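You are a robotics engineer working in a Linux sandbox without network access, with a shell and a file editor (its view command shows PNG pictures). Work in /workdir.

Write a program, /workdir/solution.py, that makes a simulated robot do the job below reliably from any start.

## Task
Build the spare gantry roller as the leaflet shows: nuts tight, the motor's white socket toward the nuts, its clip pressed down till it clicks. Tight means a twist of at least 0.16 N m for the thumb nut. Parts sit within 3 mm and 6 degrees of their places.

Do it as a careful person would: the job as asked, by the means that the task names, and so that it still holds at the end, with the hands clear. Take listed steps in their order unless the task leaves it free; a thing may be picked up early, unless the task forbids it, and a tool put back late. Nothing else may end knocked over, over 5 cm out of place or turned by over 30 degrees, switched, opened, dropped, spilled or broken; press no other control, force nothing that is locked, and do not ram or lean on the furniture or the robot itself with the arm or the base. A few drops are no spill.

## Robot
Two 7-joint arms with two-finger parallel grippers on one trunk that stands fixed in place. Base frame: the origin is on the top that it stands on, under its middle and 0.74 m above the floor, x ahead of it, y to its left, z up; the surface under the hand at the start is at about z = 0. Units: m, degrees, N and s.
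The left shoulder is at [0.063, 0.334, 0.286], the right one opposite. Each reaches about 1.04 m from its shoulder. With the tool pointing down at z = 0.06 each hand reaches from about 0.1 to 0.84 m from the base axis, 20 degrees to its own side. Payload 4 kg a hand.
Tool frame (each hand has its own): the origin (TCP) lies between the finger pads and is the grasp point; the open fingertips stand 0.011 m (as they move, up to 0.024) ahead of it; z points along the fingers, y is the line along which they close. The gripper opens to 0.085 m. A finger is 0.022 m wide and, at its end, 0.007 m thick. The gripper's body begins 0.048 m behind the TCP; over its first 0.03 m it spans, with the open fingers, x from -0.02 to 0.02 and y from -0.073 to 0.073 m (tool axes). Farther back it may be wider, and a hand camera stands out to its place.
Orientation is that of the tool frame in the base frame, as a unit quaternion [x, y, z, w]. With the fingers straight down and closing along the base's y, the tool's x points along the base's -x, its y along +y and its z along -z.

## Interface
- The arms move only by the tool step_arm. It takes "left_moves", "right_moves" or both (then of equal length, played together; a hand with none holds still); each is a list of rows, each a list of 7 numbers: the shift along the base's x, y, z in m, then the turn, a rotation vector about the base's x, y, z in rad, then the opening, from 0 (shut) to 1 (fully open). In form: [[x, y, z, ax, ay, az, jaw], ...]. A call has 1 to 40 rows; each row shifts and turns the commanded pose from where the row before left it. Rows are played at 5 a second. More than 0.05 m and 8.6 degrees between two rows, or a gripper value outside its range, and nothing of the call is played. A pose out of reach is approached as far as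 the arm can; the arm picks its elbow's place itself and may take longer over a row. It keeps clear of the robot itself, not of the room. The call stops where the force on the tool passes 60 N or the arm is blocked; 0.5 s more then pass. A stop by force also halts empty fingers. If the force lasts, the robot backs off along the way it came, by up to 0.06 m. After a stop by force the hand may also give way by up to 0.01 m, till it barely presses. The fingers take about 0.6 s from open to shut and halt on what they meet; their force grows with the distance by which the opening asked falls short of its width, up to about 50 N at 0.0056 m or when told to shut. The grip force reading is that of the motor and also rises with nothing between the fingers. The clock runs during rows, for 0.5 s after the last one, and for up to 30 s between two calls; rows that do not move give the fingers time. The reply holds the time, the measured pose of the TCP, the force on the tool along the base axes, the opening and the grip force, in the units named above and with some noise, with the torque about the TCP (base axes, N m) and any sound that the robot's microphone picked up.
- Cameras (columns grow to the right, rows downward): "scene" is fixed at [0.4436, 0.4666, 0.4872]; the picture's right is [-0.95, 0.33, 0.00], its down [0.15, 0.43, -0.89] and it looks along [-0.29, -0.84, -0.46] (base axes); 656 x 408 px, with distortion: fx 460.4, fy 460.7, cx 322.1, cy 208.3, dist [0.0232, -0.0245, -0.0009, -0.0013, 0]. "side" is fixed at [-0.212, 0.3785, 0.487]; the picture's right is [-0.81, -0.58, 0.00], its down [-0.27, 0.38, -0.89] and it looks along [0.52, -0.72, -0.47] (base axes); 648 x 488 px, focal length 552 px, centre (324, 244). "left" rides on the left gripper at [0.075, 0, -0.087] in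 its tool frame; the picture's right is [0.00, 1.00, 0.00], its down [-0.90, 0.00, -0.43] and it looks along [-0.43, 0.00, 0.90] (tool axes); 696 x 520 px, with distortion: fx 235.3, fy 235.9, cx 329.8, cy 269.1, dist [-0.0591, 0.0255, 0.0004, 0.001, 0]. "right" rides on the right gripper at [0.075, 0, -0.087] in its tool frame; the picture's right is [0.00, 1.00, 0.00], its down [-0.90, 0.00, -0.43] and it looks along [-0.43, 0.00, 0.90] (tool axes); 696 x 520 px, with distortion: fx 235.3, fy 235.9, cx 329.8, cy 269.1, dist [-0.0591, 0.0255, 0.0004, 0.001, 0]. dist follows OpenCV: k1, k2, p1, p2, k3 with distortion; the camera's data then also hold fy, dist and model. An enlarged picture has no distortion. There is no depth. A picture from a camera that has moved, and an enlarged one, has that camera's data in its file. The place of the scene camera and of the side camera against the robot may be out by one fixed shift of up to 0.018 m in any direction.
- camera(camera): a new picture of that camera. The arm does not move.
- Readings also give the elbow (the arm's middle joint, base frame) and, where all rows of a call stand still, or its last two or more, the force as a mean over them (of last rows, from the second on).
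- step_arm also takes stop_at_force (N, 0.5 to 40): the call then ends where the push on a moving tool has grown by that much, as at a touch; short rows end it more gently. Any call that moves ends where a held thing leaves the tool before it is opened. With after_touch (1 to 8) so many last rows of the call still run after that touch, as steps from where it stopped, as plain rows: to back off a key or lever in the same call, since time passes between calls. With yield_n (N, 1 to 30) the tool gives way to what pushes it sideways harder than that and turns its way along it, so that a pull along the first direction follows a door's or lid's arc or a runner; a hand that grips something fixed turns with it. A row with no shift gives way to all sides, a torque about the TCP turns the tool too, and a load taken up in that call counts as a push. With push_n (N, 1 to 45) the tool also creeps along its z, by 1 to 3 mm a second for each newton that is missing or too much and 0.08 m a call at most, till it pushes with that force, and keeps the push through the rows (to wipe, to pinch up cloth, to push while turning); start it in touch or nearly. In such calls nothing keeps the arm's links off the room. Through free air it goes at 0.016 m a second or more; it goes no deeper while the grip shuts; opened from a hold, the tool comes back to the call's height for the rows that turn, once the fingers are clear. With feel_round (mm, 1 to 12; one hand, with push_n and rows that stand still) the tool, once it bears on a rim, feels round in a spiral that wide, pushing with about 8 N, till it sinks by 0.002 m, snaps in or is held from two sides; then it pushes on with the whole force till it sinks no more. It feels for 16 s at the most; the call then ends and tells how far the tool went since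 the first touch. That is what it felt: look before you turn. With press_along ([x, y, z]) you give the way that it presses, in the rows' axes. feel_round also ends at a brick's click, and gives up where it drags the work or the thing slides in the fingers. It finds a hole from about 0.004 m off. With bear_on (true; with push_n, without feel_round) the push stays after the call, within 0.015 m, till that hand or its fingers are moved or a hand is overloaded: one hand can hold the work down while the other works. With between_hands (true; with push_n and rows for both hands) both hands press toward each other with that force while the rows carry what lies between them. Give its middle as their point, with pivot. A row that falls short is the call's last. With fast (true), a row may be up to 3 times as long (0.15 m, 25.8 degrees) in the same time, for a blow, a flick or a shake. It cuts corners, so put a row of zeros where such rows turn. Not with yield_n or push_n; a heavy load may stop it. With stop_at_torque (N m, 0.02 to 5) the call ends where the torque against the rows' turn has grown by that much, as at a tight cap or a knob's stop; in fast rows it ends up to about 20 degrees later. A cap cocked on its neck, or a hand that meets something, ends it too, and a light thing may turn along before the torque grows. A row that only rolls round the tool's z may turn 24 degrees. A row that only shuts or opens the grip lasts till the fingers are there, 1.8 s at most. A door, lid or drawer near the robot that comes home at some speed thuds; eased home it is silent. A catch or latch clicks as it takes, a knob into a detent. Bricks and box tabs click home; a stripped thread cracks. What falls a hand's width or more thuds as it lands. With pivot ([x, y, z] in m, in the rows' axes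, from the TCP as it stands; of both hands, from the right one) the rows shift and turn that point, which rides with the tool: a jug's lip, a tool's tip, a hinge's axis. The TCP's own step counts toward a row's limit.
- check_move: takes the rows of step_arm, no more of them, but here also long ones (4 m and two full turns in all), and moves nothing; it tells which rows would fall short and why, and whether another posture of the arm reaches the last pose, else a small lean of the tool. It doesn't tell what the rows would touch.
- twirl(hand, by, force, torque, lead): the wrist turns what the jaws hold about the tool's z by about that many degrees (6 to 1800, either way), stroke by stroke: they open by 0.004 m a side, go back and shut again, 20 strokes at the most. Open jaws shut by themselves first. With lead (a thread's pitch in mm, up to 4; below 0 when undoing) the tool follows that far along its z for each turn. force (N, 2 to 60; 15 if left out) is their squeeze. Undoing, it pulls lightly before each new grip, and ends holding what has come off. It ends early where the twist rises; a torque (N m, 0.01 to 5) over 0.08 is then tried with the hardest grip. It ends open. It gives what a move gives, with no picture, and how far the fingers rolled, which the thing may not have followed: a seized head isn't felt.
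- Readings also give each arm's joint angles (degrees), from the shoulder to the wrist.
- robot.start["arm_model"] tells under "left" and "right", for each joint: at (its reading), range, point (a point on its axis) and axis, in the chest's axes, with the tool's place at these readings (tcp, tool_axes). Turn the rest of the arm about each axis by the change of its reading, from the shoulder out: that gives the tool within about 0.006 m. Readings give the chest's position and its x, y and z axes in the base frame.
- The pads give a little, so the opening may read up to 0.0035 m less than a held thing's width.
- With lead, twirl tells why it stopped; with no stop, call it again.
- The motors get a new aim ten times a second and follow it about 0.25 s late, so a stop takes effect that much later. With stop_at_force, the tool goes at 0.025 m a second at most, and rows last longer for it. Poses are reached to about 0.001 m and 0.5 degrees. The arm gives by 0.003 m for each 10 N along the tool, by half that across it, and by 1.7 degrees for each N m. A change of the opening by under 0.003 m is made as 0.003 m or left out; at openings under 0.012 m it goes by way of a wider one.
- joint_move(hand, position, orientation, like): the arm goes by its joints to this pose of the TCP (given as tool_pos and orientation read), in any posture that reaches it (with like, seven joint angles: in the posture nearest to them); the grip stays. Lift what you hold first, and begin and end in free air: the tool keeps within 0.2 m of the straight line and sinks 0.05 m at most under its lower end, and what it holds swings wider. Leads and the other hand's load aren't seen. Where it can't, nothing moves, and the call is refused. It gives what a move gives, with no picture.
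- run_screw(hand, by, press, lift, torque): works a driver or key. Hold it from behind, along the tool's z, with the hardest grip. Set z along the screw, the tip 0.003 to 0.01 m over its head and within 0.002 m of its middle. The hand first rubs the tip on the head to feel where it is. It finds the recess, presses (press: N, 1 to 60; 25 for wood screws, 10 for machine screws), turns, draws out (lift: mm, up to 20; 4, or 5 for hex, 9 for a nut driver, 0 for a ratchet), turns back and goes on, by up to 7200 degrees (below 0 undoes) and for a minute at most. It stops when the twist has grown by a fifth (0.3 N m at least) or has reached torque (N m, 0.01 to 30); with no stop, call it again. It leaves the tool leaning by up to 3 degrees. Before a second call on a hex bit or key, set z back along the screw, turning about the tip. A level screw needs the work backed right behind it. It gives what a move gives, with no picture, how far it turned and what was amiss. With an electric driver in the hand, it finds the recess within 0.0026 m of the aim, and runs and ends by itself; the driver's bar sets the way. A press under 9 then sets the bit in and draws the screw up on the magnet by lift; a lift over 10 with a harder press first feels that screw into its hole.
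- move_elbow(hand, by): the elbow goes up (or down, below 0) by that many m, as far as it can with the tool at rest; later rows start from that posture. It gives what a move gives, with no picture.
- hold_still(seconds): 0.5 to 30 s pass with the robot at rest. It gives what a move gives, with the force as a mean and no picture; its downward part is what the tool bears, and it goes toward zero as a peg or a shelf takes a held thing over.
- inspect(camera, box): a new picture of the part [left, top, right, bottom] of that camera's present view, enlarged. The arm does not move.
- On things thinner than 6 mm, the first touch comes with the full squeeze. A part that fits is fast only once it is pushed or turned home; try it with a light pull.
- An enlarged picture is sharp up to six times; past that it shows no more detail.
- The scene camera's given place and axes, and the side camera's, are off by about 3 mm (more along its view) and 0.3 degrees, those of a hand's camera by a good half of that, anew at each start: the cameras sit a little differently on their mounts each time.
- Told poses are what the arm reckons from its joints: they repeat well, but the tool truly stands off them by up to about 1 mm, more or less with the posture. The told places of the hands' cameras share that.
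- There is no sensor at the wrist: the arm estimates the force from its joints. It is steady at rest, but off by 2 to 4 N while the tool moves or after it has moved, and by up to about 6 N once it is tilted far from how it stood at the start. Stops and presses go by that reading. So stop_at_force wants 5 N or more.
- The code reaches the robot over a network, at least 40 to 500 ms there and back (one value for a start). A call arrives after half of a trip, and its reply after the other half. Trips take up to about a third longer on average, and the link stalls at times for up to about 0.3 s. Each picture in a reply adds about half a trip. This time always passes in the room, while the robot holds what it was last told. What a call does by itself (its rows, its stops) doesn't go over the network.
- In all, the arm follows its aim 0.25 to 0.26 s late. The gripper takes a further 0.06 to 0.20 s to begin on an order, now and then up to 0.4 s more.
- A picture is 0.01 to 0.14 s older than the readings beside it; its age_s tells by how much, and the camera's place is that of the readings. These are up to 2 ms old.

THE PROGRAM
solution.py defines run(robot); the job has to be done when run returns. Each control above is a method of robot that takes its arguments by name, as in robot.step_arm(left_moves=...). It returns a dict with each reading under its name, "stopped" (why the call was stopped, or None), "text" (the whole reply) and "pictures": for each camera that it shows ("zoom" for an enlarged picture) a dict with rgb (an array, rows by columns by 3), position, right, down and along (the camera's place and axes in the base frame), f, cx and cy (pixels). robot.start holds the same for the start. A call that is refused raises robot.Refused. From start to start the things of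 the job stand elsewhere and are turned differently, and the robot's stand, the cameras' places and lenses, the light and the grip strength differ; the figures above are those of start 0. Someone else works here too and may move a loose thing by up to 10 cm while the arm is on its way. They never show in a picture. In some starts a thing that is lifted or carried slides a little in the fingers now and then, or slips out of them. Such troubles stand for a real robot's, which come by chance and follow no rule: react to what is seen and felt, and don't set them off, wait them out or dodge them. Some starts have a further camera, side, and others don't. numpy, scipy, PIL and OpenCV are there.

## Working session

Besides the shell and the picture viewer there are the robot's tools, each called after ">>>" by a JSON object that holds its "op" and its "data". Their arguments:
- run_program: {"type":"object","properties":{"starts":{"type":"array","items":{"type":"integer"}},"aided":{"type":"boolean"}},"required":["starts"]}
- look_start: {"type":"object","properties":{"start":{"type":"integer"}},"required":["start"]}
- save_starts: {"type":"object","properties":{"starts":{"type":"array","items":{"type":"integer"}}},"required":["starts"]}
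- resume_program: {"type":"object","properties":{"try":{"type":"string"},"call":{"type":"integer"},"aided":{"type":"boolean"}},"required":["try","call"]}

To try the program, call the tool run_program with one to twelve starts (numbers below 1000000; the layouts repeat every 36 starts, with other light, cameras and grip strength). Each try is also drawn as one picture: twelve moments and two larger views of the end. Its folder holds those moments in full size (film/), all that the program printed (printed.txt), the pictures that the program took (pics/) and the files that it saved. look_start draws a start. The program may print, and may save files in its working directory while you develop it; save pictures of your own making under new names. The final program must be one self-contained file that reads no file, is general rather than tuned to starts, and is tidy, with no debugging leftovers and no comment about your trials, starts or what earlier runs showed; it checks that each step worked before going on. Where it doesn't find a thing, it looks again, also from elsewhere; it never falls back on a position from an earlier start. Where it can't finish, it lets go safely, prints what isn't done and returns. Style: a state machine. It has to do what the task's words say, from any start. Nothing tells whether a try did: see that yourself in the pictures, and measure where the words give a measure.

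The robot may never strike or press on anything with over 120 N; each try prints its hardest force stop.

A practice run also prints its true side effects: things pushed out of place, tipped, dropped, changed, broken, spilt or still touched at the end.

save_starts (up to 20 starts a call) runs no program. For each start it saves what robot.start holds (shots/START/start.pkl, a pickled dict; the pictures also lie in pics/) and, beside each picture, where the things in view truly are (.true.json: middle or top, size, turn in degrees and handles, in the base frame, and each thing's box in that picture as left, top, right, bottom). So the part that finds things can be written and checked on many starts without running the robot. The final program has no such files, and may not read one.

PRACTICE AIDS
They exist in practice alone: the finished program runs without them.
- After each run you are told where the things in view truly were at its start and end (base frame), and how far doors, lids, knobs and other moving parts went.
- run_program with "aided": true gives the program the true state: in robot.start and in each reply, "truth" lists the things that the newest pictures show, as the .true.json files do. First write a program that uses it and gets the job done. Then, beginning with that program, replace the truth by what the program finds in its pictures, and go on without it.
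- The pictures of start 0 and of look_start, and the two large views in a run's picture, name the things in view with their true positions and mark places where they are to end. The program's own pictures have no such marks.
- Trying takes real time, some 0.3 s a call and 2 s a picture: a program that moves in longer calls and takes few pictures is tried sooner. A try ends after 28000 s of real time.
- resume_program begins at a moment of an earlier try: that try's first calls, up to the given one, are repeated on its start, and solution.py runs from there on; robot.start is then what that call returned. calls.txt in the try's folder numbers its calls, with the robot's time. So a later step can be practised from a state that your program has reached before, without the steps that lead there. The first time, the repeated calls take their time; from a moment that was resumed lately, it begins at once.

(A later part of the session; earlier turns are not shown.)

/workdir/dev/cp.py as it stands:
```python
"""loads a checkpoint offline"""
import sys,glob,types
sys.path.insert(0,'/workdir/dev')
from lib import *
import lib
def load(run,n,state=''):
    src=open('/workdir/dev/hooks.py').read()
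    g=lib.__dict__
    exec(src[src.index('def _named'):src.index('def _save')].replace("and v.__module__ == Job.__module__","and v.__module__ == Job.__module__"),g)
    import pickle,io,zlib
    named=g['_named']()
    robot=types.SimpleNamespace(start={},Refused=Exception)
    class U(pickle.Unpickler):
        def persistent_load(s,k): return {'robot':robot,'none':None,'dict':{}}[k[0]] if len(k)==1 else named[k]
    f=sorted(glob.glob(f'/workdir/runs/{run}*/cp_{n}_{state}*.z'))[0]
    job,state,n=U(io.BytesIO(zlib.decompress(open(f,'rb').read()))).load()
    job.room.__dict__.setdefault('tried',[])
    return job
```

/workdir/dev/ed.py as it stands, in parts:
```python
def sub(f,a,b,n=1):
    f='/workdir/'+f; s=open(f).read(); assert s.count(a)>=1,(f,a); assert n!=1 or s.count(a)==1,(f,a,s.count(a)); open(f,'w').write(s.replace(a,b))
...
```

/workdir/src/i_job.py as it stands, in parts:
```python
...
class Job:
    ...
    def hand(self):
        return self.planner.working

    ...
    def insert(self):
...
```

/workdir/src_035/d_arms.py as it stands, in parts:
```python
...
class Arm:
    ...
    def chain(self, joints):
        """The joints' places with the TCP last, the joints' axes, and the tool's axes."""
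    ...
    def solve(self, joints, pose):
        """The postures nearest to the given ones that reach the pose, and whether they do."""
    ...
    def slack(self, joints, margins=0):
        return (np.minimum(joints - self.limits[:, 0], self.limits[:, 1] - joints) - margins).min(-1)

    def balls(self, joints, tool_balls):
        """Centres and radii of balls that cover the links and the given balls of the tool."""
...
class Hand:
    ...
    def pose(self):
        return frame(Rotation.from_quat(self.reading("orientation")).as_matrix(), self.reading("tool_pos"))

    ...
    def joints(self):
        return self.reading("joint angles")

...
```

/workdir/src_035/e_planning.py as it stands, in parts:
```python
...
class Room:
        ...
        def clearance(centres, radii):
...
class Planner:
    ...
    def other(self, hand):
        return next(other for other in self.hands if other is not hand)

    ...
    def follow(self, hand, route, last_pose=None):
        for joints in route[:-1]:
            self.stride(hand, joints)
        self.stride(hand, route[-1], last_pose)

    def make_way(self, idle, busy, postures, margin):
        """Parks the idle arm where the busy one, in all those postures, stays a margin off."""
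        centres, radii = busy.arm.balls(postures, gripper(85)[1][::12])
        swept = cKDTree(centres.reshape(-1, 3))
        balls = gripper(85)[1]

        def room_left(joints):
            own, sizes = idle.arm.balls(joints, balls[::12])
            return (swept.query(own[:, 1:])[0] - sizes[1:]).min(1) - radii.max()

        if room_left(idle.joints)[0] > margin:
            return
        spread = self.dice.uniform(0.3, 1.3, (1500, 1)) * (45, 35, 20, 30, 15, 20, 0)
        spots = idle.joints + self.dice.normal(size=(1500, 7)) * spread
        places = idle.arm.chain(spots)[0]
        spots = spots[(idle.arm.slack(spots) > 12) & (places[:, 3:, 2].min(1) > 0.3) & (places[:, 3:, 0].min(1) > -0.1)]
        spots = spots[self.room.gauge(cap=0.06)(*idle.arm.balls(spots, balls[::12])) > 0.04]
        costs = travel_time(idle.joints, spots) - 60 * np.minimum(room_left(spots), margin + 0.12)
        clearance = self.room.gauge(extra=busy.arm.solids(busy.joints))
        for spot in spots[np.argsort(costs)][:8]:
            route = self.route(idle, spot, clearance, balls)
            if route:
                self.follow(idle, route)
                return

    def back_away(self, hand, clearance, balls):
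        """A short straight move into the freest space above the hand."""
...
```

```bash
cd /workdir; n=$(grep -n "TROUBLE" runs/035_start152/log.txt | head -1 | cut -d: -f1); sed -n "$((n-16)),$((n+62))p" runs/035_start152/log.txt | cut -c1-250; ls runs/035_start152 | grep cp_ | sort -t_ -k2 -n | tail -18 | tr '\n' ' '
```

```text
#287 t646.0 r1384 cpu0.0 step_arm left  1rows d[0. 0. 0.] jaw23.5 -> [230.1 -71.6  93.5] F[0.9, -0.4, 1.6] gap28.1 gf20 q[ 58  34 -13 106  11  42 139] T[0.0, 0.1, 0.11]
#288 t646.9 r1390 cpu0.0 step_arm left  1rows d[0. 0. 0.] jaw23.5 -> [230.9 -72.2  93.6] F[1.2, -1.6, 1.1] gap27.1 gf18 q[ 56  34 -15 105  12  42 143] T[0.09, 0.15, 0.17]
#289 t647.7 r1396 cpu0.0 step_arm left  1rows d[0. 0. 0.] jaw23.5 -> [230.5 -72.   93.5] F[0.4, -0.7, 0.1] gap28.1 gf20 q[ 55  34 -17 105  14  42 147] T[0.01, 0.33, 0.3]
#290 t648.6 r1402 cpu0.0 step_arm left  1rows d[0. 0. 0.] jaw23.5 -> [230.7 -72.2  93.5] F[-0.8, -1.9, -0.2] gap28.3 gf23 q[ 54  35 -19 105  16  43 152] T[0.11, 0.0, 0.45]
#291 t649.4 r1409 cpu0.0 step_arm left  1rows d[0. 0. 0.] jaw23.5 -> [230.7 -72.3  93.5] F[0.1, -0.8, 0.0] gap28.3 gf23 q[ 54  35 -19 105  16  43 158] T[-0.1, 0.24, 0.32]
#292 t650.2 r1415 cpu0.0 step_arm left  1rows d[0. 0. 0.] jaw23.5 -> [231.  -72.5  93.3] F[-0.5, -0.9, -0.8] gap28.3 gf22 q[ 52  35 -22 105  19  43 162] T[0.03, 0.04, 0.29]
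#293 t651.5 r1420 cpu0.0 step_arm left  2rows d[0. 0. 0.] jaw35.0 -> [230.5 -71.7  93.5] F[0.1, -0.3, 0.2] gap34.3 gf0 q[ 51  35 -22 105  19  43 162]
#294 t652.9 r1421 cpu0.0 step_arm left  4rows d[ 0.   0.  57.5] jaw35.0 -> [230.  -71.5 150.5] F[2.3, -1.3, 0.8] gap34.3 gf0 q[ 49  30 -26 102  16  52 164]
turned 2173 real 1421 [230.2, -72.4, 150.6, 114.2, 180.0]
== verify
#295 t652.9 r1421 cpu0.0 inspect left
on_seat nut True [-0.8  0.1 -0.2 -0.3 -0.  13.1] [0.81 1.   1.  ]
== choose
plan nut [89.9, -432.0, 9.9, 24.9, 0.1] right pitch -45 cost 67.3 pick 7.0 place 0.1 [-160.   41.  -39.  139.    1.   46.  -35.] [  48.   44.   -8.  106. -135.   16.  -24.] ASIDE [390.3, 251.1, 8.8, 75.0, 0.0]
== approach
#296 t660.1 r1430 cpu4.9 step_arm right  2rows d[0. 0. 0.] jaw40.0 -> [583.4 -69.5 670. ] F[-2.0, 1.3, 2.6] gap40.4 gf0 q[ 60  -1  48  78 -41  43 -54]
TROUBLE in approach : no clear route for the right arm
== recover
== choose
plan nut [89.9, -432.0, 9.9, 24.9, 0.1] right pitch 45 cost 56.5 pick 7.0 place 0.1 [-160.   41.  -39.  139.    1.   46.  144.] [ 43.  44.   2. 104. -71.  49. 136.] ASIDE [290.5, 170.9, 8.9, -60.0, 0.0]
== approach
#297 t673.0 r1447 cpu9.7 joint_move right  -> [ 556.2 -421.9  393.1] F[0.0, 2.0, 3.8] gap40.4 gf0 q[ 15   1  35 102 -21  43  -6] off4
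#298 t675.6 r1448 cpu0.0 joint_move right  -> [ 553.1 -476.4  418.7] F[0.4, 0.9, 2.6] gap40.4 gf0 q[ 13   0  36 100 -16  41  29] off39
#299 t679.3 r1450 cpu0.0 joint_move right  -> [ 265.9 -445.   291. ] F[0.0, -0.3, 1.8] gap40.4 gf0 q[-53 -26  12 139 -32  54  61] off1
#300 t684.0 r1453 cpu0.0 joint_move right  -> [  44.9 -532.8  185.2] F[0.2, 0.9, 2.8] gap40.4 gf0 q[-140    9   -2  136  -31   60  129] off4
#301 t686.5 r1455 cpu0.0 joint_move right  -> [  81.1 -436.1  104.4] F[-1.2, 0.5, 3.2] gap40.4 gf0 q[-160   41  -39  139    1   46  144] off0
#302 t686.5 r1455 cpu0.0 inspect right
locate nut [89.2, -432.1, 8.7, 24.9, 0.2] [-0.7 -0.1 -1.2 -0.1  0.2 -0. ] sup0.90 col1.00 seen1.00
== pick
#303 t690.8 r1457 cpu0.0 step_arm right {'stop_at_force': 8} 17rows d[ -0.7  -0.  -76.1] jaw40.0 -> [  79.7 -436.    27.7] F[0.3, 1.2, 2.4] gap40.4 gf0 q[-154   56  -29  140    9   31  143]
#304 t692.2 r1458 cpu0.0 step_arm right  2rows d[0. 0. 0.] jaw0.0 -> [  79.7 -436.    27.9] F[0.1, 1.3, 2.6] gap28.3 gf45 q[-154   56  -29  140    9   31  143] T[-0.36, 0.13, 0.06]
#305 t694.5 r1460 cpu0.0 step_arm right  8rows d[ 0.2  0.1 90. ] jaw0.0 -> [  80.1 -436.2  118.2] F[0.5, 0.9, 1.4] gap28.3 gf46 q[-162   39  -41  139    0   49  144] T[-0.35, 0.14, -0.12]
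== bring
#306 t697.6 r1464 cpu1.7 step_arm right  4rows d[-49.5   0.   49.5] jaw0.0 -> [  30.4 -436.7  167.3] F[1.2, 2.0, 1.6] gap28.3 gf46 q[-171   31  -43  130    0   67  150] T[-0.43, 0.19, -0.21]
#307 t700.2 r1467 cpu1.1 step_arm right  4rows d[49.5  0.  49.5] jaw0.0 -> [  80.6 -435.9  216.6] F[-0.2, 2.1, 1.7] gap28.3 gf46 q[-168   18  -43  133  -11   74  154] T[-0.43, 0.08, -0.2]
#308 t704.3 r1471 cpu1.2 joint_move right  -> [  54.3 -488.9  183.9] F[-0.7, 0.1, 1.4] gap28.3 gf46 q[-127    4   -3  135  -18   61  138] off1
#309 t706.0 r1472 cpu0.0 joint_move right  -> [ 222.4 -493.3  243.9] F[-1.5, 1.7, 2.8] gap28.3 gf46 q[-102  -10  -14  136  -35   62  136] off6
#310 t708.5 r1474 cpu0.0 joint_move right  -> [ 234.5 -340.7  203.6] F[-0.5, 1.0, -0.4] gap28.3 gf46 q[-70   3 -38 132 -16  63 160] off3
#311 t711.3 r1476 cpu0.0 joint_move right  -> [ 455.3 -128.6  307.7] F[-1.1, 0.3, 0.6] gap28.3 gf46 q[-28  18 -27 112 -54  60 148] off0
REFUSED joint_move was refused: it found no way there; nothing moved [0.29561230099656965, 0.16195135629922985, 0.10326214638658643] [ 43.  44.   2. 104. -71.  49. 136.]
#312 t713.8 r1479 cpu0.0 joint_move right  -> [418.8  29.6 227.5] F[-1.5, 0.6, 0.0] gap28.3 gf46 q[  7  31 -13 108 -62  54 142] off0
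REFUSED joint_move was refused: it found no way there; nothing moved [0.29561230099656965, 0.16195135629922985, 0.10326214638658643] [ 43.  44.   2. 104. -71.  49. 136.]
#313 t715.5 r1481 cpu0.0 joint_move right  -> [367.8 104.1 169.2] F[-0.2, 1.3, -0.5] gap28.3 gf46 q[ 24  38  -6 106 -66  51 139] off1
REFUSED joint_move was refused: it found no way there; nothing moved [0.29561230099656965, 0.16195135629922985, 0.10326214638658643] [ 43.  44.   2. 104. -71.  49. 136.]
#314 t716.9 r1482 cpu0.0 joint_move right  -> [333.9 135.4 136.7] F[-1.2, 0.9, 1.0] gap28.3 gf46 q[ 32  41  -4 105 -67  49 137] off2
REFUSED joint_move was refused: it found no way there; nothing moved [0.29561230099656965, 0.16195135629922985, 0.10326214638658643] [ 43.  44.   2. 104. -71.  49. 136.]
#315 t718.5 r1483 cpu0.0 step_arm right  4rows d[ 40.4 -40.4  40.4] jaw0.0 -> [374.6  94.7 177.9] F[-1.1, 0.5, -0.3] gap28.3 gf46 q[ 27  38  -1 101 -60  58 132] T[-0.1, -0.14, -0.19]
TROUBLE in bring : no clear route for the right arm
== recover
plan nut [89.2, -432.1, 8.7, 24.9, 0.2] right pitch 45 cost 31.9 pick 0.0 place 0.1 [ 27.  38.  -1. 101. -60.  58. 132.] [ 45.  46.  -2.  99. -91.  28. 126.] ASIDE [390.3, 251.1, 8.8, -90.0, 0.0]
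== bring
REFUSED joint_move was refused: it found no way there; nothing moved [0.39026779321613614, 0.240812338959373, 0.10319600110054761] [ 45.  46.  -2.  99. -91.  28. 126.]
#316 t721.6 r1487 cpu0.0 joint_move right  -> [391.  183.3 147.1] F[-1.0, 0.6, -0.2] gap28.3 gf46 q[ 34  42  -5 100 -74  41 128] off3
REFUSED joint_move was refused: it found no way there; nothing moved [0.39026779321613614, 0.240812338959373, 0.10319600110054761] [ 45.  46.  -2.  99. -91.  28. 126.]
#317 t723.0 r1488 cpu0.0 joint_move right  -> [392.6 216.4 126.7] F[-0.8, 1.6, -0.4] gap28.3 gf46 q[ 38  44  -5 100 -82  33 127] off2
REFUSED joint_move was refused: it found no way there; nothing moved [0.39026779321613614, 0.240812338959373, 0.10319600110054761] [ 45.  46.  -2.  99. -91.  28. 126.]
REFUSED joint_move was refused: it found no way there; nothing moved [0.39168912906363407, 0.2296067307026265, 0.11534547933688352] [ 42.  45.  -4.  99. -86.  30. 126.]
#318 t724.8 r1490 cpu0.0 step_arm right  4rows d[ 40.4 -40.4  40.4] jaw0.0 -> [433.5 175.8 167.6] F[-0.4, 0.8, 0.1] gap28.3 gf46 q[ 34  40  -1  97 -72  41 119] T[-0.11, -0.09, -0.09]
REFUSED joint_move was refused: it found no way there; nothing moved [0.39026779321613614, 0.240812338959373, 0.10319600110054761] [ 45.  46.  -2.  99. -91.  28. 126.]
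#319 t726.4 r1491 cpu0.0 joint_move right  -> [413.9 214.8 139. ] F[-2.3, 2.2, -0.1] gap28.3 gf46 q[ 38  43  -5  98 -80  32 122] off3
REFUSED joint_move was refused: it found no way there; nothing moved [0.39026779321613614, 0.240812338959373, 0.10319600110054761] [ 45.  46.  -2.  99. -91.  28. 126.]
REFUSED joint_move was refused: it found no way there; nothing moved [0.40225718970454455, 0.2294915989920186, 0.12173002313773292] [ 42.  44.  -4.  99. -86.  30. 124.]
#320 t727.7 r1492 cpu0.0 joint_move right  -> [408.1 222.4 129.8] F[0.1, 3.2, 0.5] gap28.3 gf46 q[ 39  44  -6  98 -82  30 122] off1
REFUSED joint_move was refused: it found no way there; nothing moved [0.40225718970454455, 0.2294915989920186, 0.12173002313773292] [ 42.  44.  -4.  99. -86.  30. 124.]
#321 t729.2 r1494 cpu0.2 joint_move right  -> [447.6 205.7 222.5] F[-1.0, -0.3, 0.0] gap28.3 gf46 q[ 33  36  -7  98 -80  33 115] off2
REFUSED joint_move was refused: it found no way there; nothing moved [0.39026779321613614, 0.240812338959373, 0.10319600110054761] [ 45.  46.  -2.  99. -91.  28. 126.]
#322 t730.6 r1495 cpu0.0 joint_move right  -> [421.3 227.9 164.3] F[-1.1, 1.1, 0.3] gap28.3 gf45 q[ 38  41  -6  99 -85  29 121] off2
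REFUSED joint_move was refused: it found no way there; nothing moved [0.39026779321613614, 0.240812338959373, 0.10319600110054761] [ 45.  46.  -2.  99. -91.  28. 126.]
REFUSED joint_move was refused: it found no way there; nothing moved [0.40639933720230376, 0.2351448006043414, 0.13343008680336277] [ 42.  43.  -4.  99. -88.  29. 123.]
REFUSED joint_move was refused: it found no way there; nothing moved [0.4142316730534879, 0.2315252526551237, 0.1484853065912754] [ 40.  42.  -5.  99. -87.  29. 122.]
#323 t732.5 r1497 cpu0.0 step_arm right  4rows d[49.5  0.  49.5] jaw0.0 -> [471.5 227.3 214.6] F[-0.8, 1.5, -1.5] gap28.3 gf46 q[ 38  40   0  88 -70  38 102] T[-0.08, -0.23, 0.03]
TROUBLE in bring : no clear route for the right arm
== recover
plan nut [89.2, -432.1, 8.7, 24.9, 0.2] right pitch 45 cost 31.9 pick 0.0 place 0.7 [ 38.  40.  -0.  88. -70.  38. 102.] [  60.   38.   14.  124. -118.   40.  151.] ASIDE [290.5, 170.9, 8.9, -90.0, 0.0]
== bring
REFUSED joint_move was refused: it found no way there; nothing moved [0.2904612542908864, 0.16057113749426702, 0.10326214638658643] [  60.   38.   14.  124. -118.   40.  151.]
REFUSED joint_move was refused: it found no way there; nothing moved [0.36147325121058405, 0.21453583501469004, 0.1535528896620796] [ 49.  39.   7. 106. -94.  39. 127.]
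#324 t735.6 r1500 cpu0.0 joint_move right  -> [410.6 226.1 182.4] F[0.0, 1.6, -0.7] gap28.3 gf46 q[ 44  39   4  97 -82  38 114] off1
REFUSED joint_move was refused: it found no way there; nothing moved [0.36147325121058405, 0.21453583501469004, 0.1535528896620796] [ 49.  39.   7. 106. -94.  39. 127.]
cp_230_choose.z cp_250_aim.z cp_283_tighten.z cp_295_choose.z cp_296_choose.z cp_296_recover.z cp_315_recover.z cp_323_recover.z cp_326_recover.z cp_328_aim.z cp_332_choose.z cp_349_recover.z cp_351_recover.z cp_355_recover.z cp_357_recover.z cp_362_aim.z cp_366_choose.z cp_374_recover.z 
```

View /workdir/runs/035_start152/film.png

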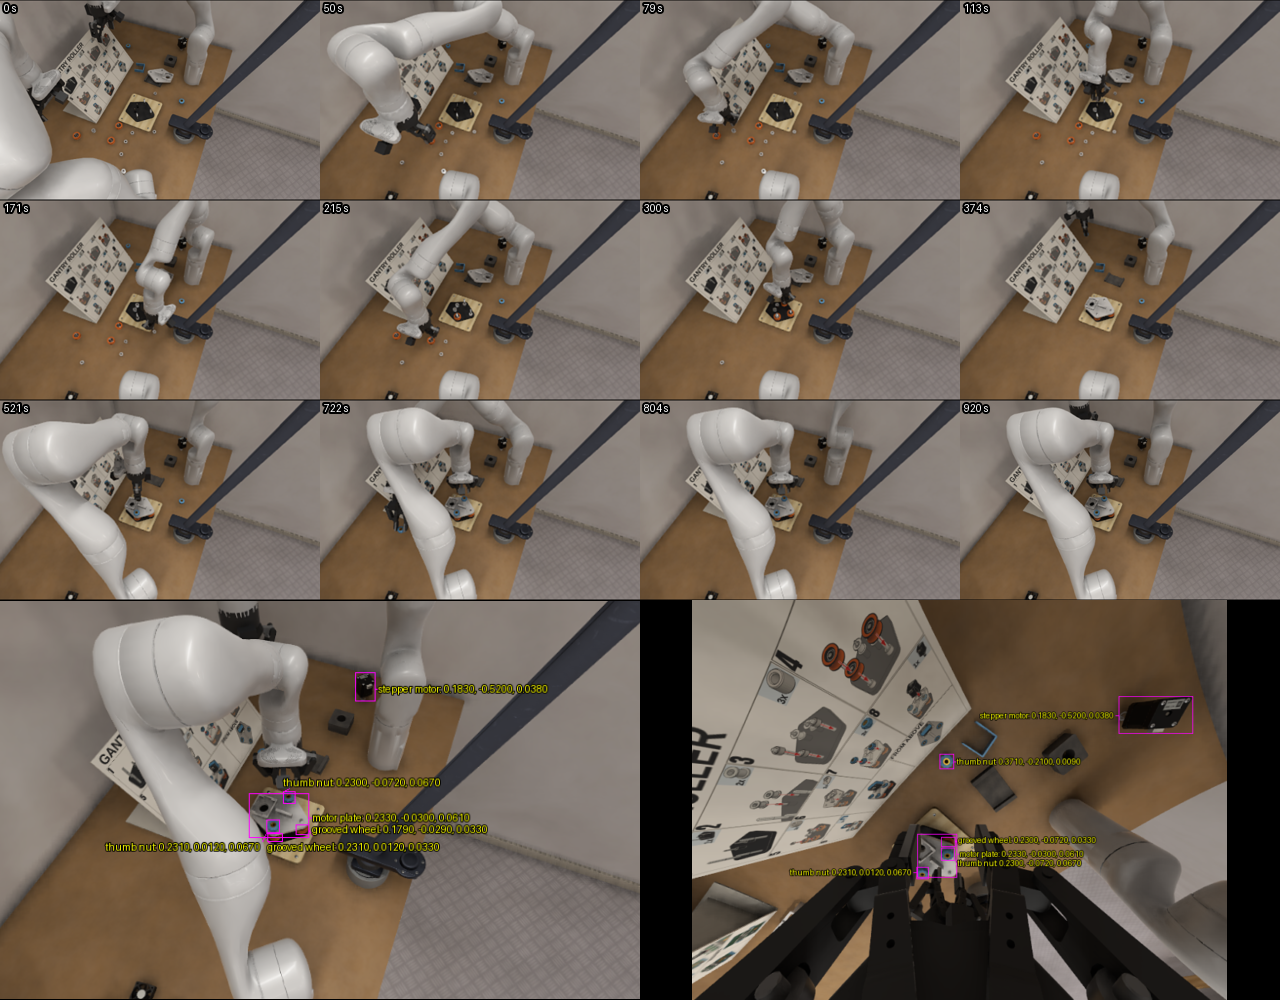

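```bash
cd /workdir/dev; cat > /tmp/t.py <<'E'
import sys,time; sys.path.insert(0,'/workdir/dev')
from cp import *
job=load('035_start152',374,'recover')
P=job.planner; room=job.room
busy=job.plan.hand; idle=P.other(busy); print(busy.name,busy.joints,idle.joints, idle.pose[:3,3], idle.arm.slack(idle.joints))
reach=job.plan.place
low = busy.arm.solve(reach.joints[None], reach.tool)[0]
stops=[busy.joints,reach.joints,low[0]]
postures = np.vstack([np.linspace(a, b, 8) for a, b in zip(stops, stops[1:])])
r=P.route
def route(hand,goal,clearance,balls,**k):
    t=time.time(); out=r(hand,goal,clearance,balls,**k); 
    c,ra=hand.arm.balls(hand.joints[None],balls)
    print('route',hand.name,goal.round(),None if out is None else len(out),'start clearance',clearance(c,ra),'%.1fs'%(time.time()-t)); return out
P.route=route
P.follow=lambda *a: print('follow')
for m in (.02,.07,.12):
    print('margin',m); P.make_way(idle,busy,postures,m)
E
python /tmp/t.py; sed -n 57,200p ../src/d_arms.py
```

```text
right [ 24.6   4.4   4.4 102.3  -0.5  73.3 -65. ] [ 48.8  30.2 -26.1 101.2  16.2  52.2 163.9] [ 0.2303 -0.0723  0.1506] 11.099999999999994
margin 0.02
margin 0.07
margin 0.12
class Arm:
    """The kinematics of one arm. Joint angles are in degrees, one posture to a row."""

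    def __init__(self, model, chest):
        points = np.array([*model["point"], model["tcp"]]) + chest
        axes, tool = unit(np.array(model["axis"], float)), np.array(model["tool_axes"]).T
        for j, angle in enumerate(model["at"]):
            back = turns(axes[j], -angle * DEG)
            points[j + 1:] = (points[j + 1:] - points[j]) @ back.T + points[j]
            axes[j + 1:] = axes[j + 1:] @ back.T
            tool = back @ tool
        self.points, self.axes, self.tool = points, axes.round(), tool.round()
        self.limits = np.array(model["range"])
        self.shoulder = np.array([*points[0, :2], points[1, 2]])
        self.upper, self.fore, self.wrist = np.diff(points[1::2, 2])

    def chain(self, joints):
        """The joints' places with the TCP last, the joints' axes, and the tool's axes."""
        joints = np.atleast_2d(joints) * DEG
        spin, places, axes = np.eye(3), [np.tile(self.points[0], (len(joints), 1))], []
        for j in range(7):
            spin = spin @ turns(self.axes[j], joints[:, j])
            axes.append(spin @ self.axes[j])
            places.append(places[-1] + spin @ (self.points[j + 1] - self.points[j]))
        return np.stack(places, 1), np.stack(axes, 1), spin @ self.tool

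    def tool_pose(self, joints):
        places, _, tools = self.chain(joints)
        return frame(tools[0], places[0, 7])

    def solve(self, joints, pose):
        """The postures nearest to the given ones that reach the pose, and whether they do."""
        for _ in range(5):
            places, axes, tools = self.chain(joints)
            spin = Rotation.from_matrix(pose[:3, :3] @ tools.transpose(0, 2, 1)).as_rotvec()
            error = np.c_[pose[:3, 3] - places[:, 7], spin]
            rates = np.concatenate([np.cross(axes, places[:, 7:] - places[:, :7]), axes], 2)
            normal = rates.transpose(0, 2, 1) @ rates + 1e-5 * np.eye(6)
            joints = joints + (rates @ np.linalg.solve(normal, error[..., None]))[..., 0] / DEG
        return joints, norm(error) < 2e-3

    def postures(self, pose, swivels=np.arange(-60, 61, 12.0)):
        """Elbow-up postures for the pose, and how far each swings the elbow aside."""
        span = pose[:3, 3] - pose[:3, 2] * self.wrist - self.shoulder
        length, along = norm(span), unit(span)
        if not self.upper - self.fore + 0.01 < length < self.upper + self.fore - 0.012:
            return np.zeros((0, 7)), np.zeros(0)
        ahead = (self.upper ** 2 - self.fore ** 2 + length ** 2) / (2 * length)
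        side = unit(np.cross((0, 0, 1), along))
        aside = np.outer(np.cos(swivels * DEG), np.cross(along, side)) + np.outer(np.sin(swivels * DEG), side)
        elbows = np.tile(ahead * along + np.sqrt(self.upper ** 2 - ahead ** 2) * aside, (2, 1))
        lean = np.repeat((1, -1), len(swivels))
        y_axis, z_axis = np.eye(3)[1:]
        first = np.arctan2(lean * elbows[:, 1], lean * elbows[:, 0])
        second = lean * np.arccos(np.clip(elbows[:, 2] / self.upper, -1, 1))
        spin = turns(z_axis, first) @ turns(y_axis, second)
        fore = np.einsum("nji,nj->ni", spin, span - elbows)
        third, fourth = np.arctan2(fore[:, 1], fore[:, 0]), np.arccos(np.clip(fore[:, 2] / self.fore, -1, 1))
        rest = (spin @ turns(z_axis, third) @ turns(y_axis, fourth)).transpose(0, 2, 1) @ pose[:3, :3] @ self.tool.T
        joints = np.c_[first, second, third, fourth, np.arctan2(rest[:, 1, 2], rest[:, 0, 2]),
                       np.arccos(np.clip(rest[:, 2, 2], -1, 1)), np.arctan2(rest[:, 2, 1], -rest[:, 2, 0])]
        joints, reached = self.solve(joints / DEG * self.axes.sum(1), pose)
        keep = reached & (self.slack(joints) > 1.5) & (abs(joints[:, 2]) < 120)
        return joints[keep], abs(np.tile(swivels, 2))[keep]

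    def rolled(self, joints, pose, rolls):
        """The postures that the arm picks by itself while the tool rolls from the pose through these angles."""
        postures = [joints[None]]
        for roll in rolls:
            postures.append(self.solve(postures[-1], pose @ turn("z", roll))[0])
        return np.vstack(postures)[1:]

    def slack(self, joints, margins=0):
        return (np.minimum(joints - self.limits[:, 0], self.limits[:, 1] - joints) - margins).min(-1)

    def balls(self, joints, tool_balls):
        """Centres and radii of balls that cover the links and the given balls of the tool."""
        places, _, tools = self.chain(joints)
        links = [places[:, a] + share * (places[:, b] - places[:, a])
                 for a, b, shares in ((1, 3, (0.45, 0.6, 0.75, 0.88, 1)), (3, 5, (0.17, 0.34, 0.5, 0.67, 0.84, 1)))
                 for share in shares]
        held = tool_balls[:, :3] @ tools.transpose(0, 2, 1) + places[:, 7:]
        radii = np.r_[0.06, 0.06, 0.064, 0.07, 0.075, 0.07, 0.06, 0.055, 0.055, 0.06, 0.062, tool_balls[:, 3]]
        return np.concatenate([np.stack(links, 1), held], 1), radii

    def solids(self, joints):
        places, _, tools = self.chain(joints)
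        shoulder, elbow, wrist, tcp = places[0, 1::2]
        ahead, camera = tools[0, :, 2], tools[0, :, 0]
        return [rod(shoulder, elbow, 0.066), rod(elbow, wrist, 0.06), rod(wrist, tcp - 0.1 * ahead, 0.05),
                rod(tcp - 0.15 * ahead + 0.03 * camera, tcp - 0.04 * ahead, 0.075)]


class Link:
    """The line to the robot, with its latest readings."""

    def __init__(self, robot):
        self.robot, self.readings = robot, dict(robot.start)
        self.clicked = False    # whether a catch has been heard to take

    def call(self, control, **arguments):
        try:
            reply = getattr(self.robot, control)(**arguments)
        except self.robot.Refused as refusal:
            raise Refusal(f"{control} was refused: {refusal}") from refusal
        self.readings.update(reply)
        self.clicked |= bool(re.search("heard:.*(snap|click)", reply["text"]))
        return reply


class Hand:
    """One arm with its gripper and its camera."""

    def __init__(self, name, link):
        self.name, self.link = name, link
        start = link.robot.start
        self.arm = Arm(start["arm_model"][name], np.array(start["chest position"]))
        self.jaw = min(1.0, self.gap / FULL_GAP)
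        self.first_view = View(start["pictures"][name], blockers=self.solids())
        self.offset = step_between(self.first_view.pose, self.pose @ CAMERA)    # of the camera's told places
        self.camera, self.calibrated = CAMERA, False
        self.order = self.pose    # the pose last commanded, from which further rows count

    def reading(self, name):
        return np.array(self.link.readings[f"{self.name}_{name}"], float)

    @property
    def pose(self):
        return frame(Rotation.from_quat(self.reading("orientation")).as_matrix(), self.reading("tool_pos"))

    @property
    def joints(self):
        return self.reading("joint angles")

    @property
    def gap(self):
        return float(self.reading("finger_gap"))

    def solids(self, pose=None, gap=None):
        parts = gripper(round((self.gap if gap is None else gap) / MM))[0]
        return [solid.moved(self.pose if pose is None else pose) for solid in parts]

    def rows(self, start, goal, pace):
        step = step_between(start, goal)
```

```bash
cd /workdir; python - <<'E'
import sys; sys.path.insert(0,'/workdir/dev')
from ed import *
sub(E,"""        spots = idle.joints + self.dice.normal(size=(1500, 7)) * spread
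        places = idle.arm.chain(spots)[0]
        spots = spots[(idle.arm.slack(spots) > 12) & (places[:, 3:, 2].min(1) > 0.3) & (places[:, 3:, 0].min(1) > -0.1)]
""","""        spots = np.clip(idle.joints + self.dice.normal(size=(1500, 7)) * spread, *(idle.arm.limits + (14, -14)).T)
        places = idle.arm.chain(spots)[0]
        spots = spots[(places[:, 3:, 2].min(1) > 0.3) & (places[:, 3:, 0].min(1) > -0.1)]
""")
sub(E,"""            if route:
                self.follow(idle, route)
                return
""","""            if route:
                return self.follow(idle, route)
        self.back_away(idle, clearance, balls)
""")
E
cd dev; python /tmp/t.py; cd ..; n=$(grep -n "no clear route" runs/035_start171/log.txt | head -1 | cut -d: -f1); sed -n "$((n-14)),$((n+14))p" runs/035_start171/log.txt | cut -c1-220; sed -n 200,290p src/d_arms.py
```

```text
right [ 24.6   4.4   4.4 102.3  -0.5  73.3 -65. ] [ 48.8  30.2 -26.1 101.2  16.2  52.2 163.9] [ 0.2303 -0.0723  0.1506] 11.099999999999994
margin 0.02
route left [ 17.  -0. -11.  89.  19.  47. 161.] 1 start clearance [0.037] 0.0s
follow
margin 0.07
route left [ 26.  16.  11.  71.  24.  71. 161.] 1 start clearance [0.037] 0.0s
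follow
margin 0.12
route left [ -8.  11.  -8.  91.  10.  49. 161.] 2 start clearance [0.037] 0.0s
follow
#429 t987.8 r2318 cpu0.0 step_arm left {'stop_at_force': 6} 20rows d[  0.3  -0.3 -67. ] jaw0.0 -> [328.1 -81.3 100.9] F[3.9, -0.3, -1.9] gap42.0 gf47 q[ 56  38  -1  94   1  48 124]
inserted [ 0.2 -0.9  0.8 -0.1 -0.1  0.1] entry 9.2
== release
#430 t989.2 r2325 cpu0.0 step_arm left  2rows d[0. 0. 0.] jaw62.0 -> [328.1 -81.2  99.8] F[3.7, -1.1, -0.4] gap62.4 gf0 q[ 56  38  -1  94   1  48 124]
#431 t991.5 r2326 cpu0.0 step_arm left  7rows d[ 0.  0. 87.] jaw62.0 -> [327.8 -80.5 186.8] F[1.9, -1.6, -0.2] gap62.4 gf0 q[ 56  31  -1  88   0  61 124]
== verify
#432 t991.5 r2327 cpu0.0 inspect left
on_seat motor True [ 0.8 -1.5 -0.3 -0.1  0.4 -1. ] [0.88 1.   0.88]
== choose
plan clip [85.2, -111.9, 10.8, -134.6, 90.1] left pitch -45 cost 54.5 pick 21.0 place 4.9 [  94.   69.  -25.   47.   36.  111. -166.] [ 39.  58.  -0.  54. -27. 105. -38.] 
== approach
#433 t996.6 r2331 cpu2.2 step_arm left  4rows d[ 0.  0. 70.] jaw62.0 -> [327.8 -81.  256. ] F[2.8, 1.6, -2.5] gap62.4 gf0 q[ 56  27  -2  81   1  72 124]
#434 t999.5 r2333 cpu0.0 joint_move right  -> [ 496.7 -425.6  449. ] F[-0.6, -1.1, -4.3] gap34.8 gf0 q[ 58 -33  74 111 -23  40 -94] off0
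#435 t1002.6 r2336 cpu1.9 joint_move right  -> [ 512.8 -483.7  478.3] F[1.3, -0.5, -3.8] gap34.8 gf0 q[ 54 -30  74 107 -22  37 -92] off2
TROUBLE in approach : no clear route for the left arm
== recover
== choose
plan clip [85.2, -111.9, 10.8, -134.6, 90.1] left pitch 90 cost 54.3 pick 0.1 place 0.6 [89. 36. -0. 98.  0. 46. 38.] [ 49.  20.  -0. 130.   0.  30. -49.] ASIDE [220.4, 100.0, 10.0, 180.0, 90.0]
== approach
#436 t1010.9 r2344 cpu2.8 joint_move left  -> [  62.8 -140.3  100.2] F[1.0, -0.3, -1.5] gap62.4 gf0 q[89 36 -1 98  1 46 37] off1
#437 t1010.9 r2345 cpu0.0 inspect left
locate clip [84.6, -113.6, 11.0, 53.7, 89.5] [-0.6 -1.7  0.3 -0.4  0.3  0.1] sup0.92 col0.98 seen1.00
== pick
#438 t1015.6 r2347 cpu0.1 step_arm left {'stop_at_force': 8} 17rows d[ -0.5  -1.6 -74.4] jaw62.0 -> [  63.2 -141.6   24.9] F[1.0, 0.5, -1.1] gap62.4 gf0 q[ 88  44  -2 101   2  35  37]
#439 t1017.5 r2349 cpu0.0 step_arm left  2rows d[0. 0. 0.] jaw0.0 -> [  63.2 -141.7   25.3] F[1.0, 0.4, -1.0] gap49.6 gf46 q[ 88  44  -2 101   2  35  37]
#440 t1019.8 r2351 cpu0.0 step_arm left  7rows d[ 0.4  0.6 90. ] jaw0.0 -> [  63.4 -141.2  115.9] F[1.9, -1.3, -3.6] gap49.6 gf46 q[87 34 -3 98  2 48 36]
== bring
#441 t1025.2 r2356 cpu0.0 joint_move left  -> [256.6  99.6  99.2] F[2.2, 0.7, -2.6] gap49.6 gf47 q[ 49  20   0 130   0  30 -49] off0
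== aim
        step = step_between(start, goal)
        count = int(np.ceil(max(norm(step[:3]) / pace, norm(step[3:]) / (8.1 * DEG), 1)))
        return [[*map(float, step / count), self.jaw]] * count

    def play(self, rows, **options):
        """Plays rows; returns the first reply that tells of a stop, or else the last."""
        for first in range(0, len(rows), 40):
            batch = rows[first:first + 40]
            reply = self.link.call("step_arm", **{self.name + "_moves": batch}, **options)
            path = list(itertools.accumulate(np.repeat(np.array(batch)[:, :6] / 10, 10, 0), nudged, initial=self.order))
            if reply["stopped"]:
                nearest = min(path, key=lambda pose: norm(step_between(pose, self.pose) * (1, 1, 1, 0.1, 0.1, 0.1)))
                self.order = nearest if "row's line" in reply["stopped"] else self.pose
                break
            self.order = self.pose if "push_n" in options else path[-1]
        return reply

    def still(self, count):
        return [[0.0] * 6 + [self.jaw]] * count

    def jaws(self, gap):
        """The row that brings the fingers to a gap, which later rows then keep."""
        self.jaw = float(np.clip(gap / FULL_GAP, 0, 1))
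        return self.still(1)

    def roll(self, degrees, pace=16):
        """Rows that roll the tool about its z."""
        count = max(int(np.ceil(abs(degrees) / pace)), 1)
        return [[0.0] * 3 + [*map(float, self.order[:3, 2] * degrees * DEG / count), self.jaw]] * count

    def through(self, legs):
        poses = [self.order] + [pose for pose, _ in legs]
        return [row for start, (goal, pace) in zip(poses, legs) for row in self.rows(start, goal, pace)]

    def check(self, reply):
        if reply["stopped"]:
            raise Trouble(f"the {self.name} arm was stopped: {reply['stopped']}")

    def move(self, *legs):
        """Moves straight through (pose, metres per row) legs."""
        self.check(self.play(self.through(legs)))

    def feel(self, *legs, force=6):
        """Moves likewise, but slowly and only up to a touch; tells whether there was one."""
        reply = self.play(self.through(legs) + self.still(1), stop_at_force=force)
        if "as much as was asked" in (reply["stopped"] or ""):
            return True
        self.check(reply)
        if norm(step_between(self.order, self.pose)[:3]) > 5 * MM:
            raise Trouble(f"the {self.name} arm fell short")
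        return False

    def set_gap(self, gap):
        self.play(self.jaws(gap) + self.still(1))

    def swing(self, pose, joints):
        reply = self.link.call("joint_move", hand=self.name, position=pose[:3, 3].tolist(), like=joints.tolist(),
                               orientation=Rotation.from_matrix(pose[:3, :3]).as_quat().tolist())
        self.order = self.pose if reply["stopped"] else pose
        self.check(reply)

    def settle(self):
        self.link.call("hold_still", seconds=0.5)

    def viewpoint(self, pose):
        """The camera as it would stand at a pose of the tool, for planning a picture."""
        view = copy.copy(self.first_view)
        view.pose = pose @ self.camera
        return view

    def window(self, points):
        """The box, shaped like the picture and at least a sixth of it, that holds the points."""
        view = self.viewpoint(self.pose)
        pixels = view.project(points)
        half = view.size * np.clip((np.ptp(pixels, axis=0) / view.size).max(), 1 / 6, 1) / 2
        middle = np.clip((pixels.min(0) + pixels.max(0)) / 2, half, view.size - half)
        return np.r_[middle - half, middle + half]

    def picture(self, window=None, blockers=()):
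        if window is None:
            picture = self.link.call("camera", camera=self.name)["pictures"][self.name]
        else:
            corners = [int(round(value)) for value in window]
            picture = self.link.call("inspect", camera=self.name, box=corners)["pictures"]["zoom"]
        view = View(picture, self.first_view.bench, [*self.solids(), *blockers])
        view.pose = nudged(view.pose, self.offset) @ inverse(CAMERA) @ self.camera
        return view
```

```bash
cd /workdir; cat dev/mc.py; ls shots | wc -l; ls shots | tr '\n' ' '
```

```text
"""offline planning of whole jobs on true layouts with parts moved at random: python dev/mc.py SEED STARTS.."""
from lib import *
import os
class Fake:
    class Refused(Exception): pass
    def __init__(s,n): s.start=start(n); s.log=[]
    def joint_move(s,hand,position,orientation,like):
        s.log.append(hand[0]); return {'stopped':None,'text':'',hand+'_tool_pos':position,hand+'_orientation':orientation,hand+'_joint angles':like}
    def step_arm(s,**k):
        h=s.job.hands['right_moves' in k]; P=h.order; q=h.joints[None]; s.log.append('s')
        for row in k[h.name+'_moves']: P=nudged(P,np.array(row[:6])); q=h.arm.solve(q,P)[0]
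        n=h.name; return {'stopped':None,'text':'',n+'_tool_pos':P[:3,3],n+'_orientation':Rotation.from_matrix(P[:3,:3]).as_quat(),n+'_joint angles':q[0],n+'_finger_gap':row[6]*FULL_GAP}
    def hold_still(s,**k): return {'stopped':None,'text':''}
NAMES={'spacer':SPACER,'grooved wheel':WHEEL,'thumb nut':NUT,'belt idler':IDLER,'motor plate':PLATE,'stepper motor':MOTOR}
def setup(n,rng,move=0.15):
    f=Fake(n); j=f.job=Job(f); room=j.room; c=f'/tmp/room{n}.pkl'
    if not os.path.exists(c):
        j.orient(); pickle.dump((room.jig,[s.corners for s in room.furniture],[s.corners for s in room.walls]),open(c,'wb'))
    room.jig,a,b=pickle.load(open(c,'rb')); room.furniture=[Solid(x) for x in a]; room.walls=[Solid(x) for x in b]
    room.jig=shift(round(room.jig[0,3]/.05-.6)*.05+.03,round(room.jig[1,3]/.05+.6)*.05-.03)
    pts=[raised(grid((-.04,-.165),(.05,-.11),.004)[...,:2].reshape(-1,2),z) for z in (.002,.008,.014,.02)]+[raised(grid((-.05,-.39),(0.0,-.34),.004)[...,:2].reshape(-1,2),z) for z in (.002,.01,.02,.03,.036)]
    room.clutter=cKDTree(carry(room.jig,np.vstack(pts)))
    for t in things(n):
        sh=NAMES[t['name']]; rest=RESTS[sh][int(sh is MOTOR and (t['centre'][2]<.03 or rng.random()<.1))]
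        room.parts.append(Part(sh,shift(*t['centre'][:2])@turn('z',t['yaw']+90 if sh is PLATE else t['yaw']-90 if sh is MOTOR and t['centre'][2]<.03 else rng.uniform(0,360))@rest))
    def free(p): return room.gauge(p)(outline_balls(p.shape,p.pose)[None,:,:3],np.zeros(1))[0]>.006
    clip=Part(CLIP,np.eye(4)); room.parts.append(clip)
    real=pickle.load(open('/workdir/dev/clips.pkl','rb'))[n][2]
    clip.pose=shift(*real[:2,3])@turn('z',np.arctan2(real[1,2],real[0,2])/DEG-np.arctan2(RESTS[CLIP][0][1,2],RESTS[CLIP][0][0,2])/DEG)@RESTS[CLIP][0]
    while os.environ.get('RANDOM_CLIP'):
        clip.pose=room.jig@shift(rng.uniform(-.2,.22),rng.uniform(-.5,-.12))@turn('z',rng.uniform(0,360))@RESTS[CLIP][0]
        if free(clip) and room.gauge(clip)(clip.pose[None,None,:3,3],np.zeros(1))[0]>.025: break
    keep=np.ones(len(room.clutter.data),bool)
    for p in room.parts: keep&=distance_to(p.solids(),room.clutter.data,.04)>.025
    keep[0]=True
    room.clutter=cKDTree(room.clutter.data[keep])
    for p in room.parts:
        if rng.random()<move:
            old=p.pose
            for _ in range(20):
                p.pose=shift(*rng.uniform(-.07,.07,2))@old
                if free(p): break
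            else: p.pose=old
    return j
def play(j):
    out=[]
    while j.todo and len(out)<40:
        t=time.time()
        try: j.choose()
        except Trouble as e:
            g=j.room.ghosts[-1]; out.append('\nNOWAY %s %s\n'%(g.shape.name,xyy(g.pose))); g.pose=j.seat; g.seated=True; j.room.parts.append(g); j.todo.pop(0); j.last_seen=None; continue
        p=j.plan; j.planner.working=p.hand; p.hand.calibrated=True; n=len(j.link.robot.log)
        try:
            p.hand.set_gap(p.grip.opening)
            j.planner.travel(p.hand,p.pick,later=[p.place.joints]); p.hand.move((shift(z=0.015)@p.hand.order,.02))
            j.link.readings[p.hand.name+'_finger_gap']=p.grip.width; j.in_hand=inverse(p.grip.pose)
            j.bring()
            if p.part.shape is NUT and p.to_seat:
                a,b=j.nut_range(); out.append('rng%d'%(b-a)+'!!!'*(b-a<70))
            p.hand.move((shift(z=0.02)@p.hand.order,.02))
        except Trouble as e: out.append('\nTROUBLE %s %s %s\n'%(e,p.part.shape.name,xyy(p.part.pose))); j.room.tried.append(p.pick.tool); continue
        if p.cost>45 or not p.to_seat or time.time()-t>15: out.append('%s/%s/p%d/c%.0f%s/%.0fs'%(p.part.shape.name,p.hand.name[0],p.grip.pitch,p.cost,'' if p.to_seat else '/ASIDE',time.time()-t))
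        p.part.pose=p.place.tool@inverse(p.grip.pose); j.room.tried.clear()
        if p.to_seat: j.todo.pop(0); p.part.seated=True
    return ' '.join(out)
if __name__=='__main__':
    for n in map(int,sys.argv[2:]):
        j=setup(n,np.random.default_rng(int(sys.argv[1])*100+n)); t=time.time(); s=play(j); print(n,xyy(j.room.jig)[:2],s,'[%.0fs]'%(time.time()-t),flush=True)
42
0 1 10 1011 11 12 13 14 15 16 17 18 19 2 20 21 22 23 24 25 26 27 28 29 3 30 31 32 33 34 35 4 5 5007 6 7 77777 8 9 903 939 975 
```

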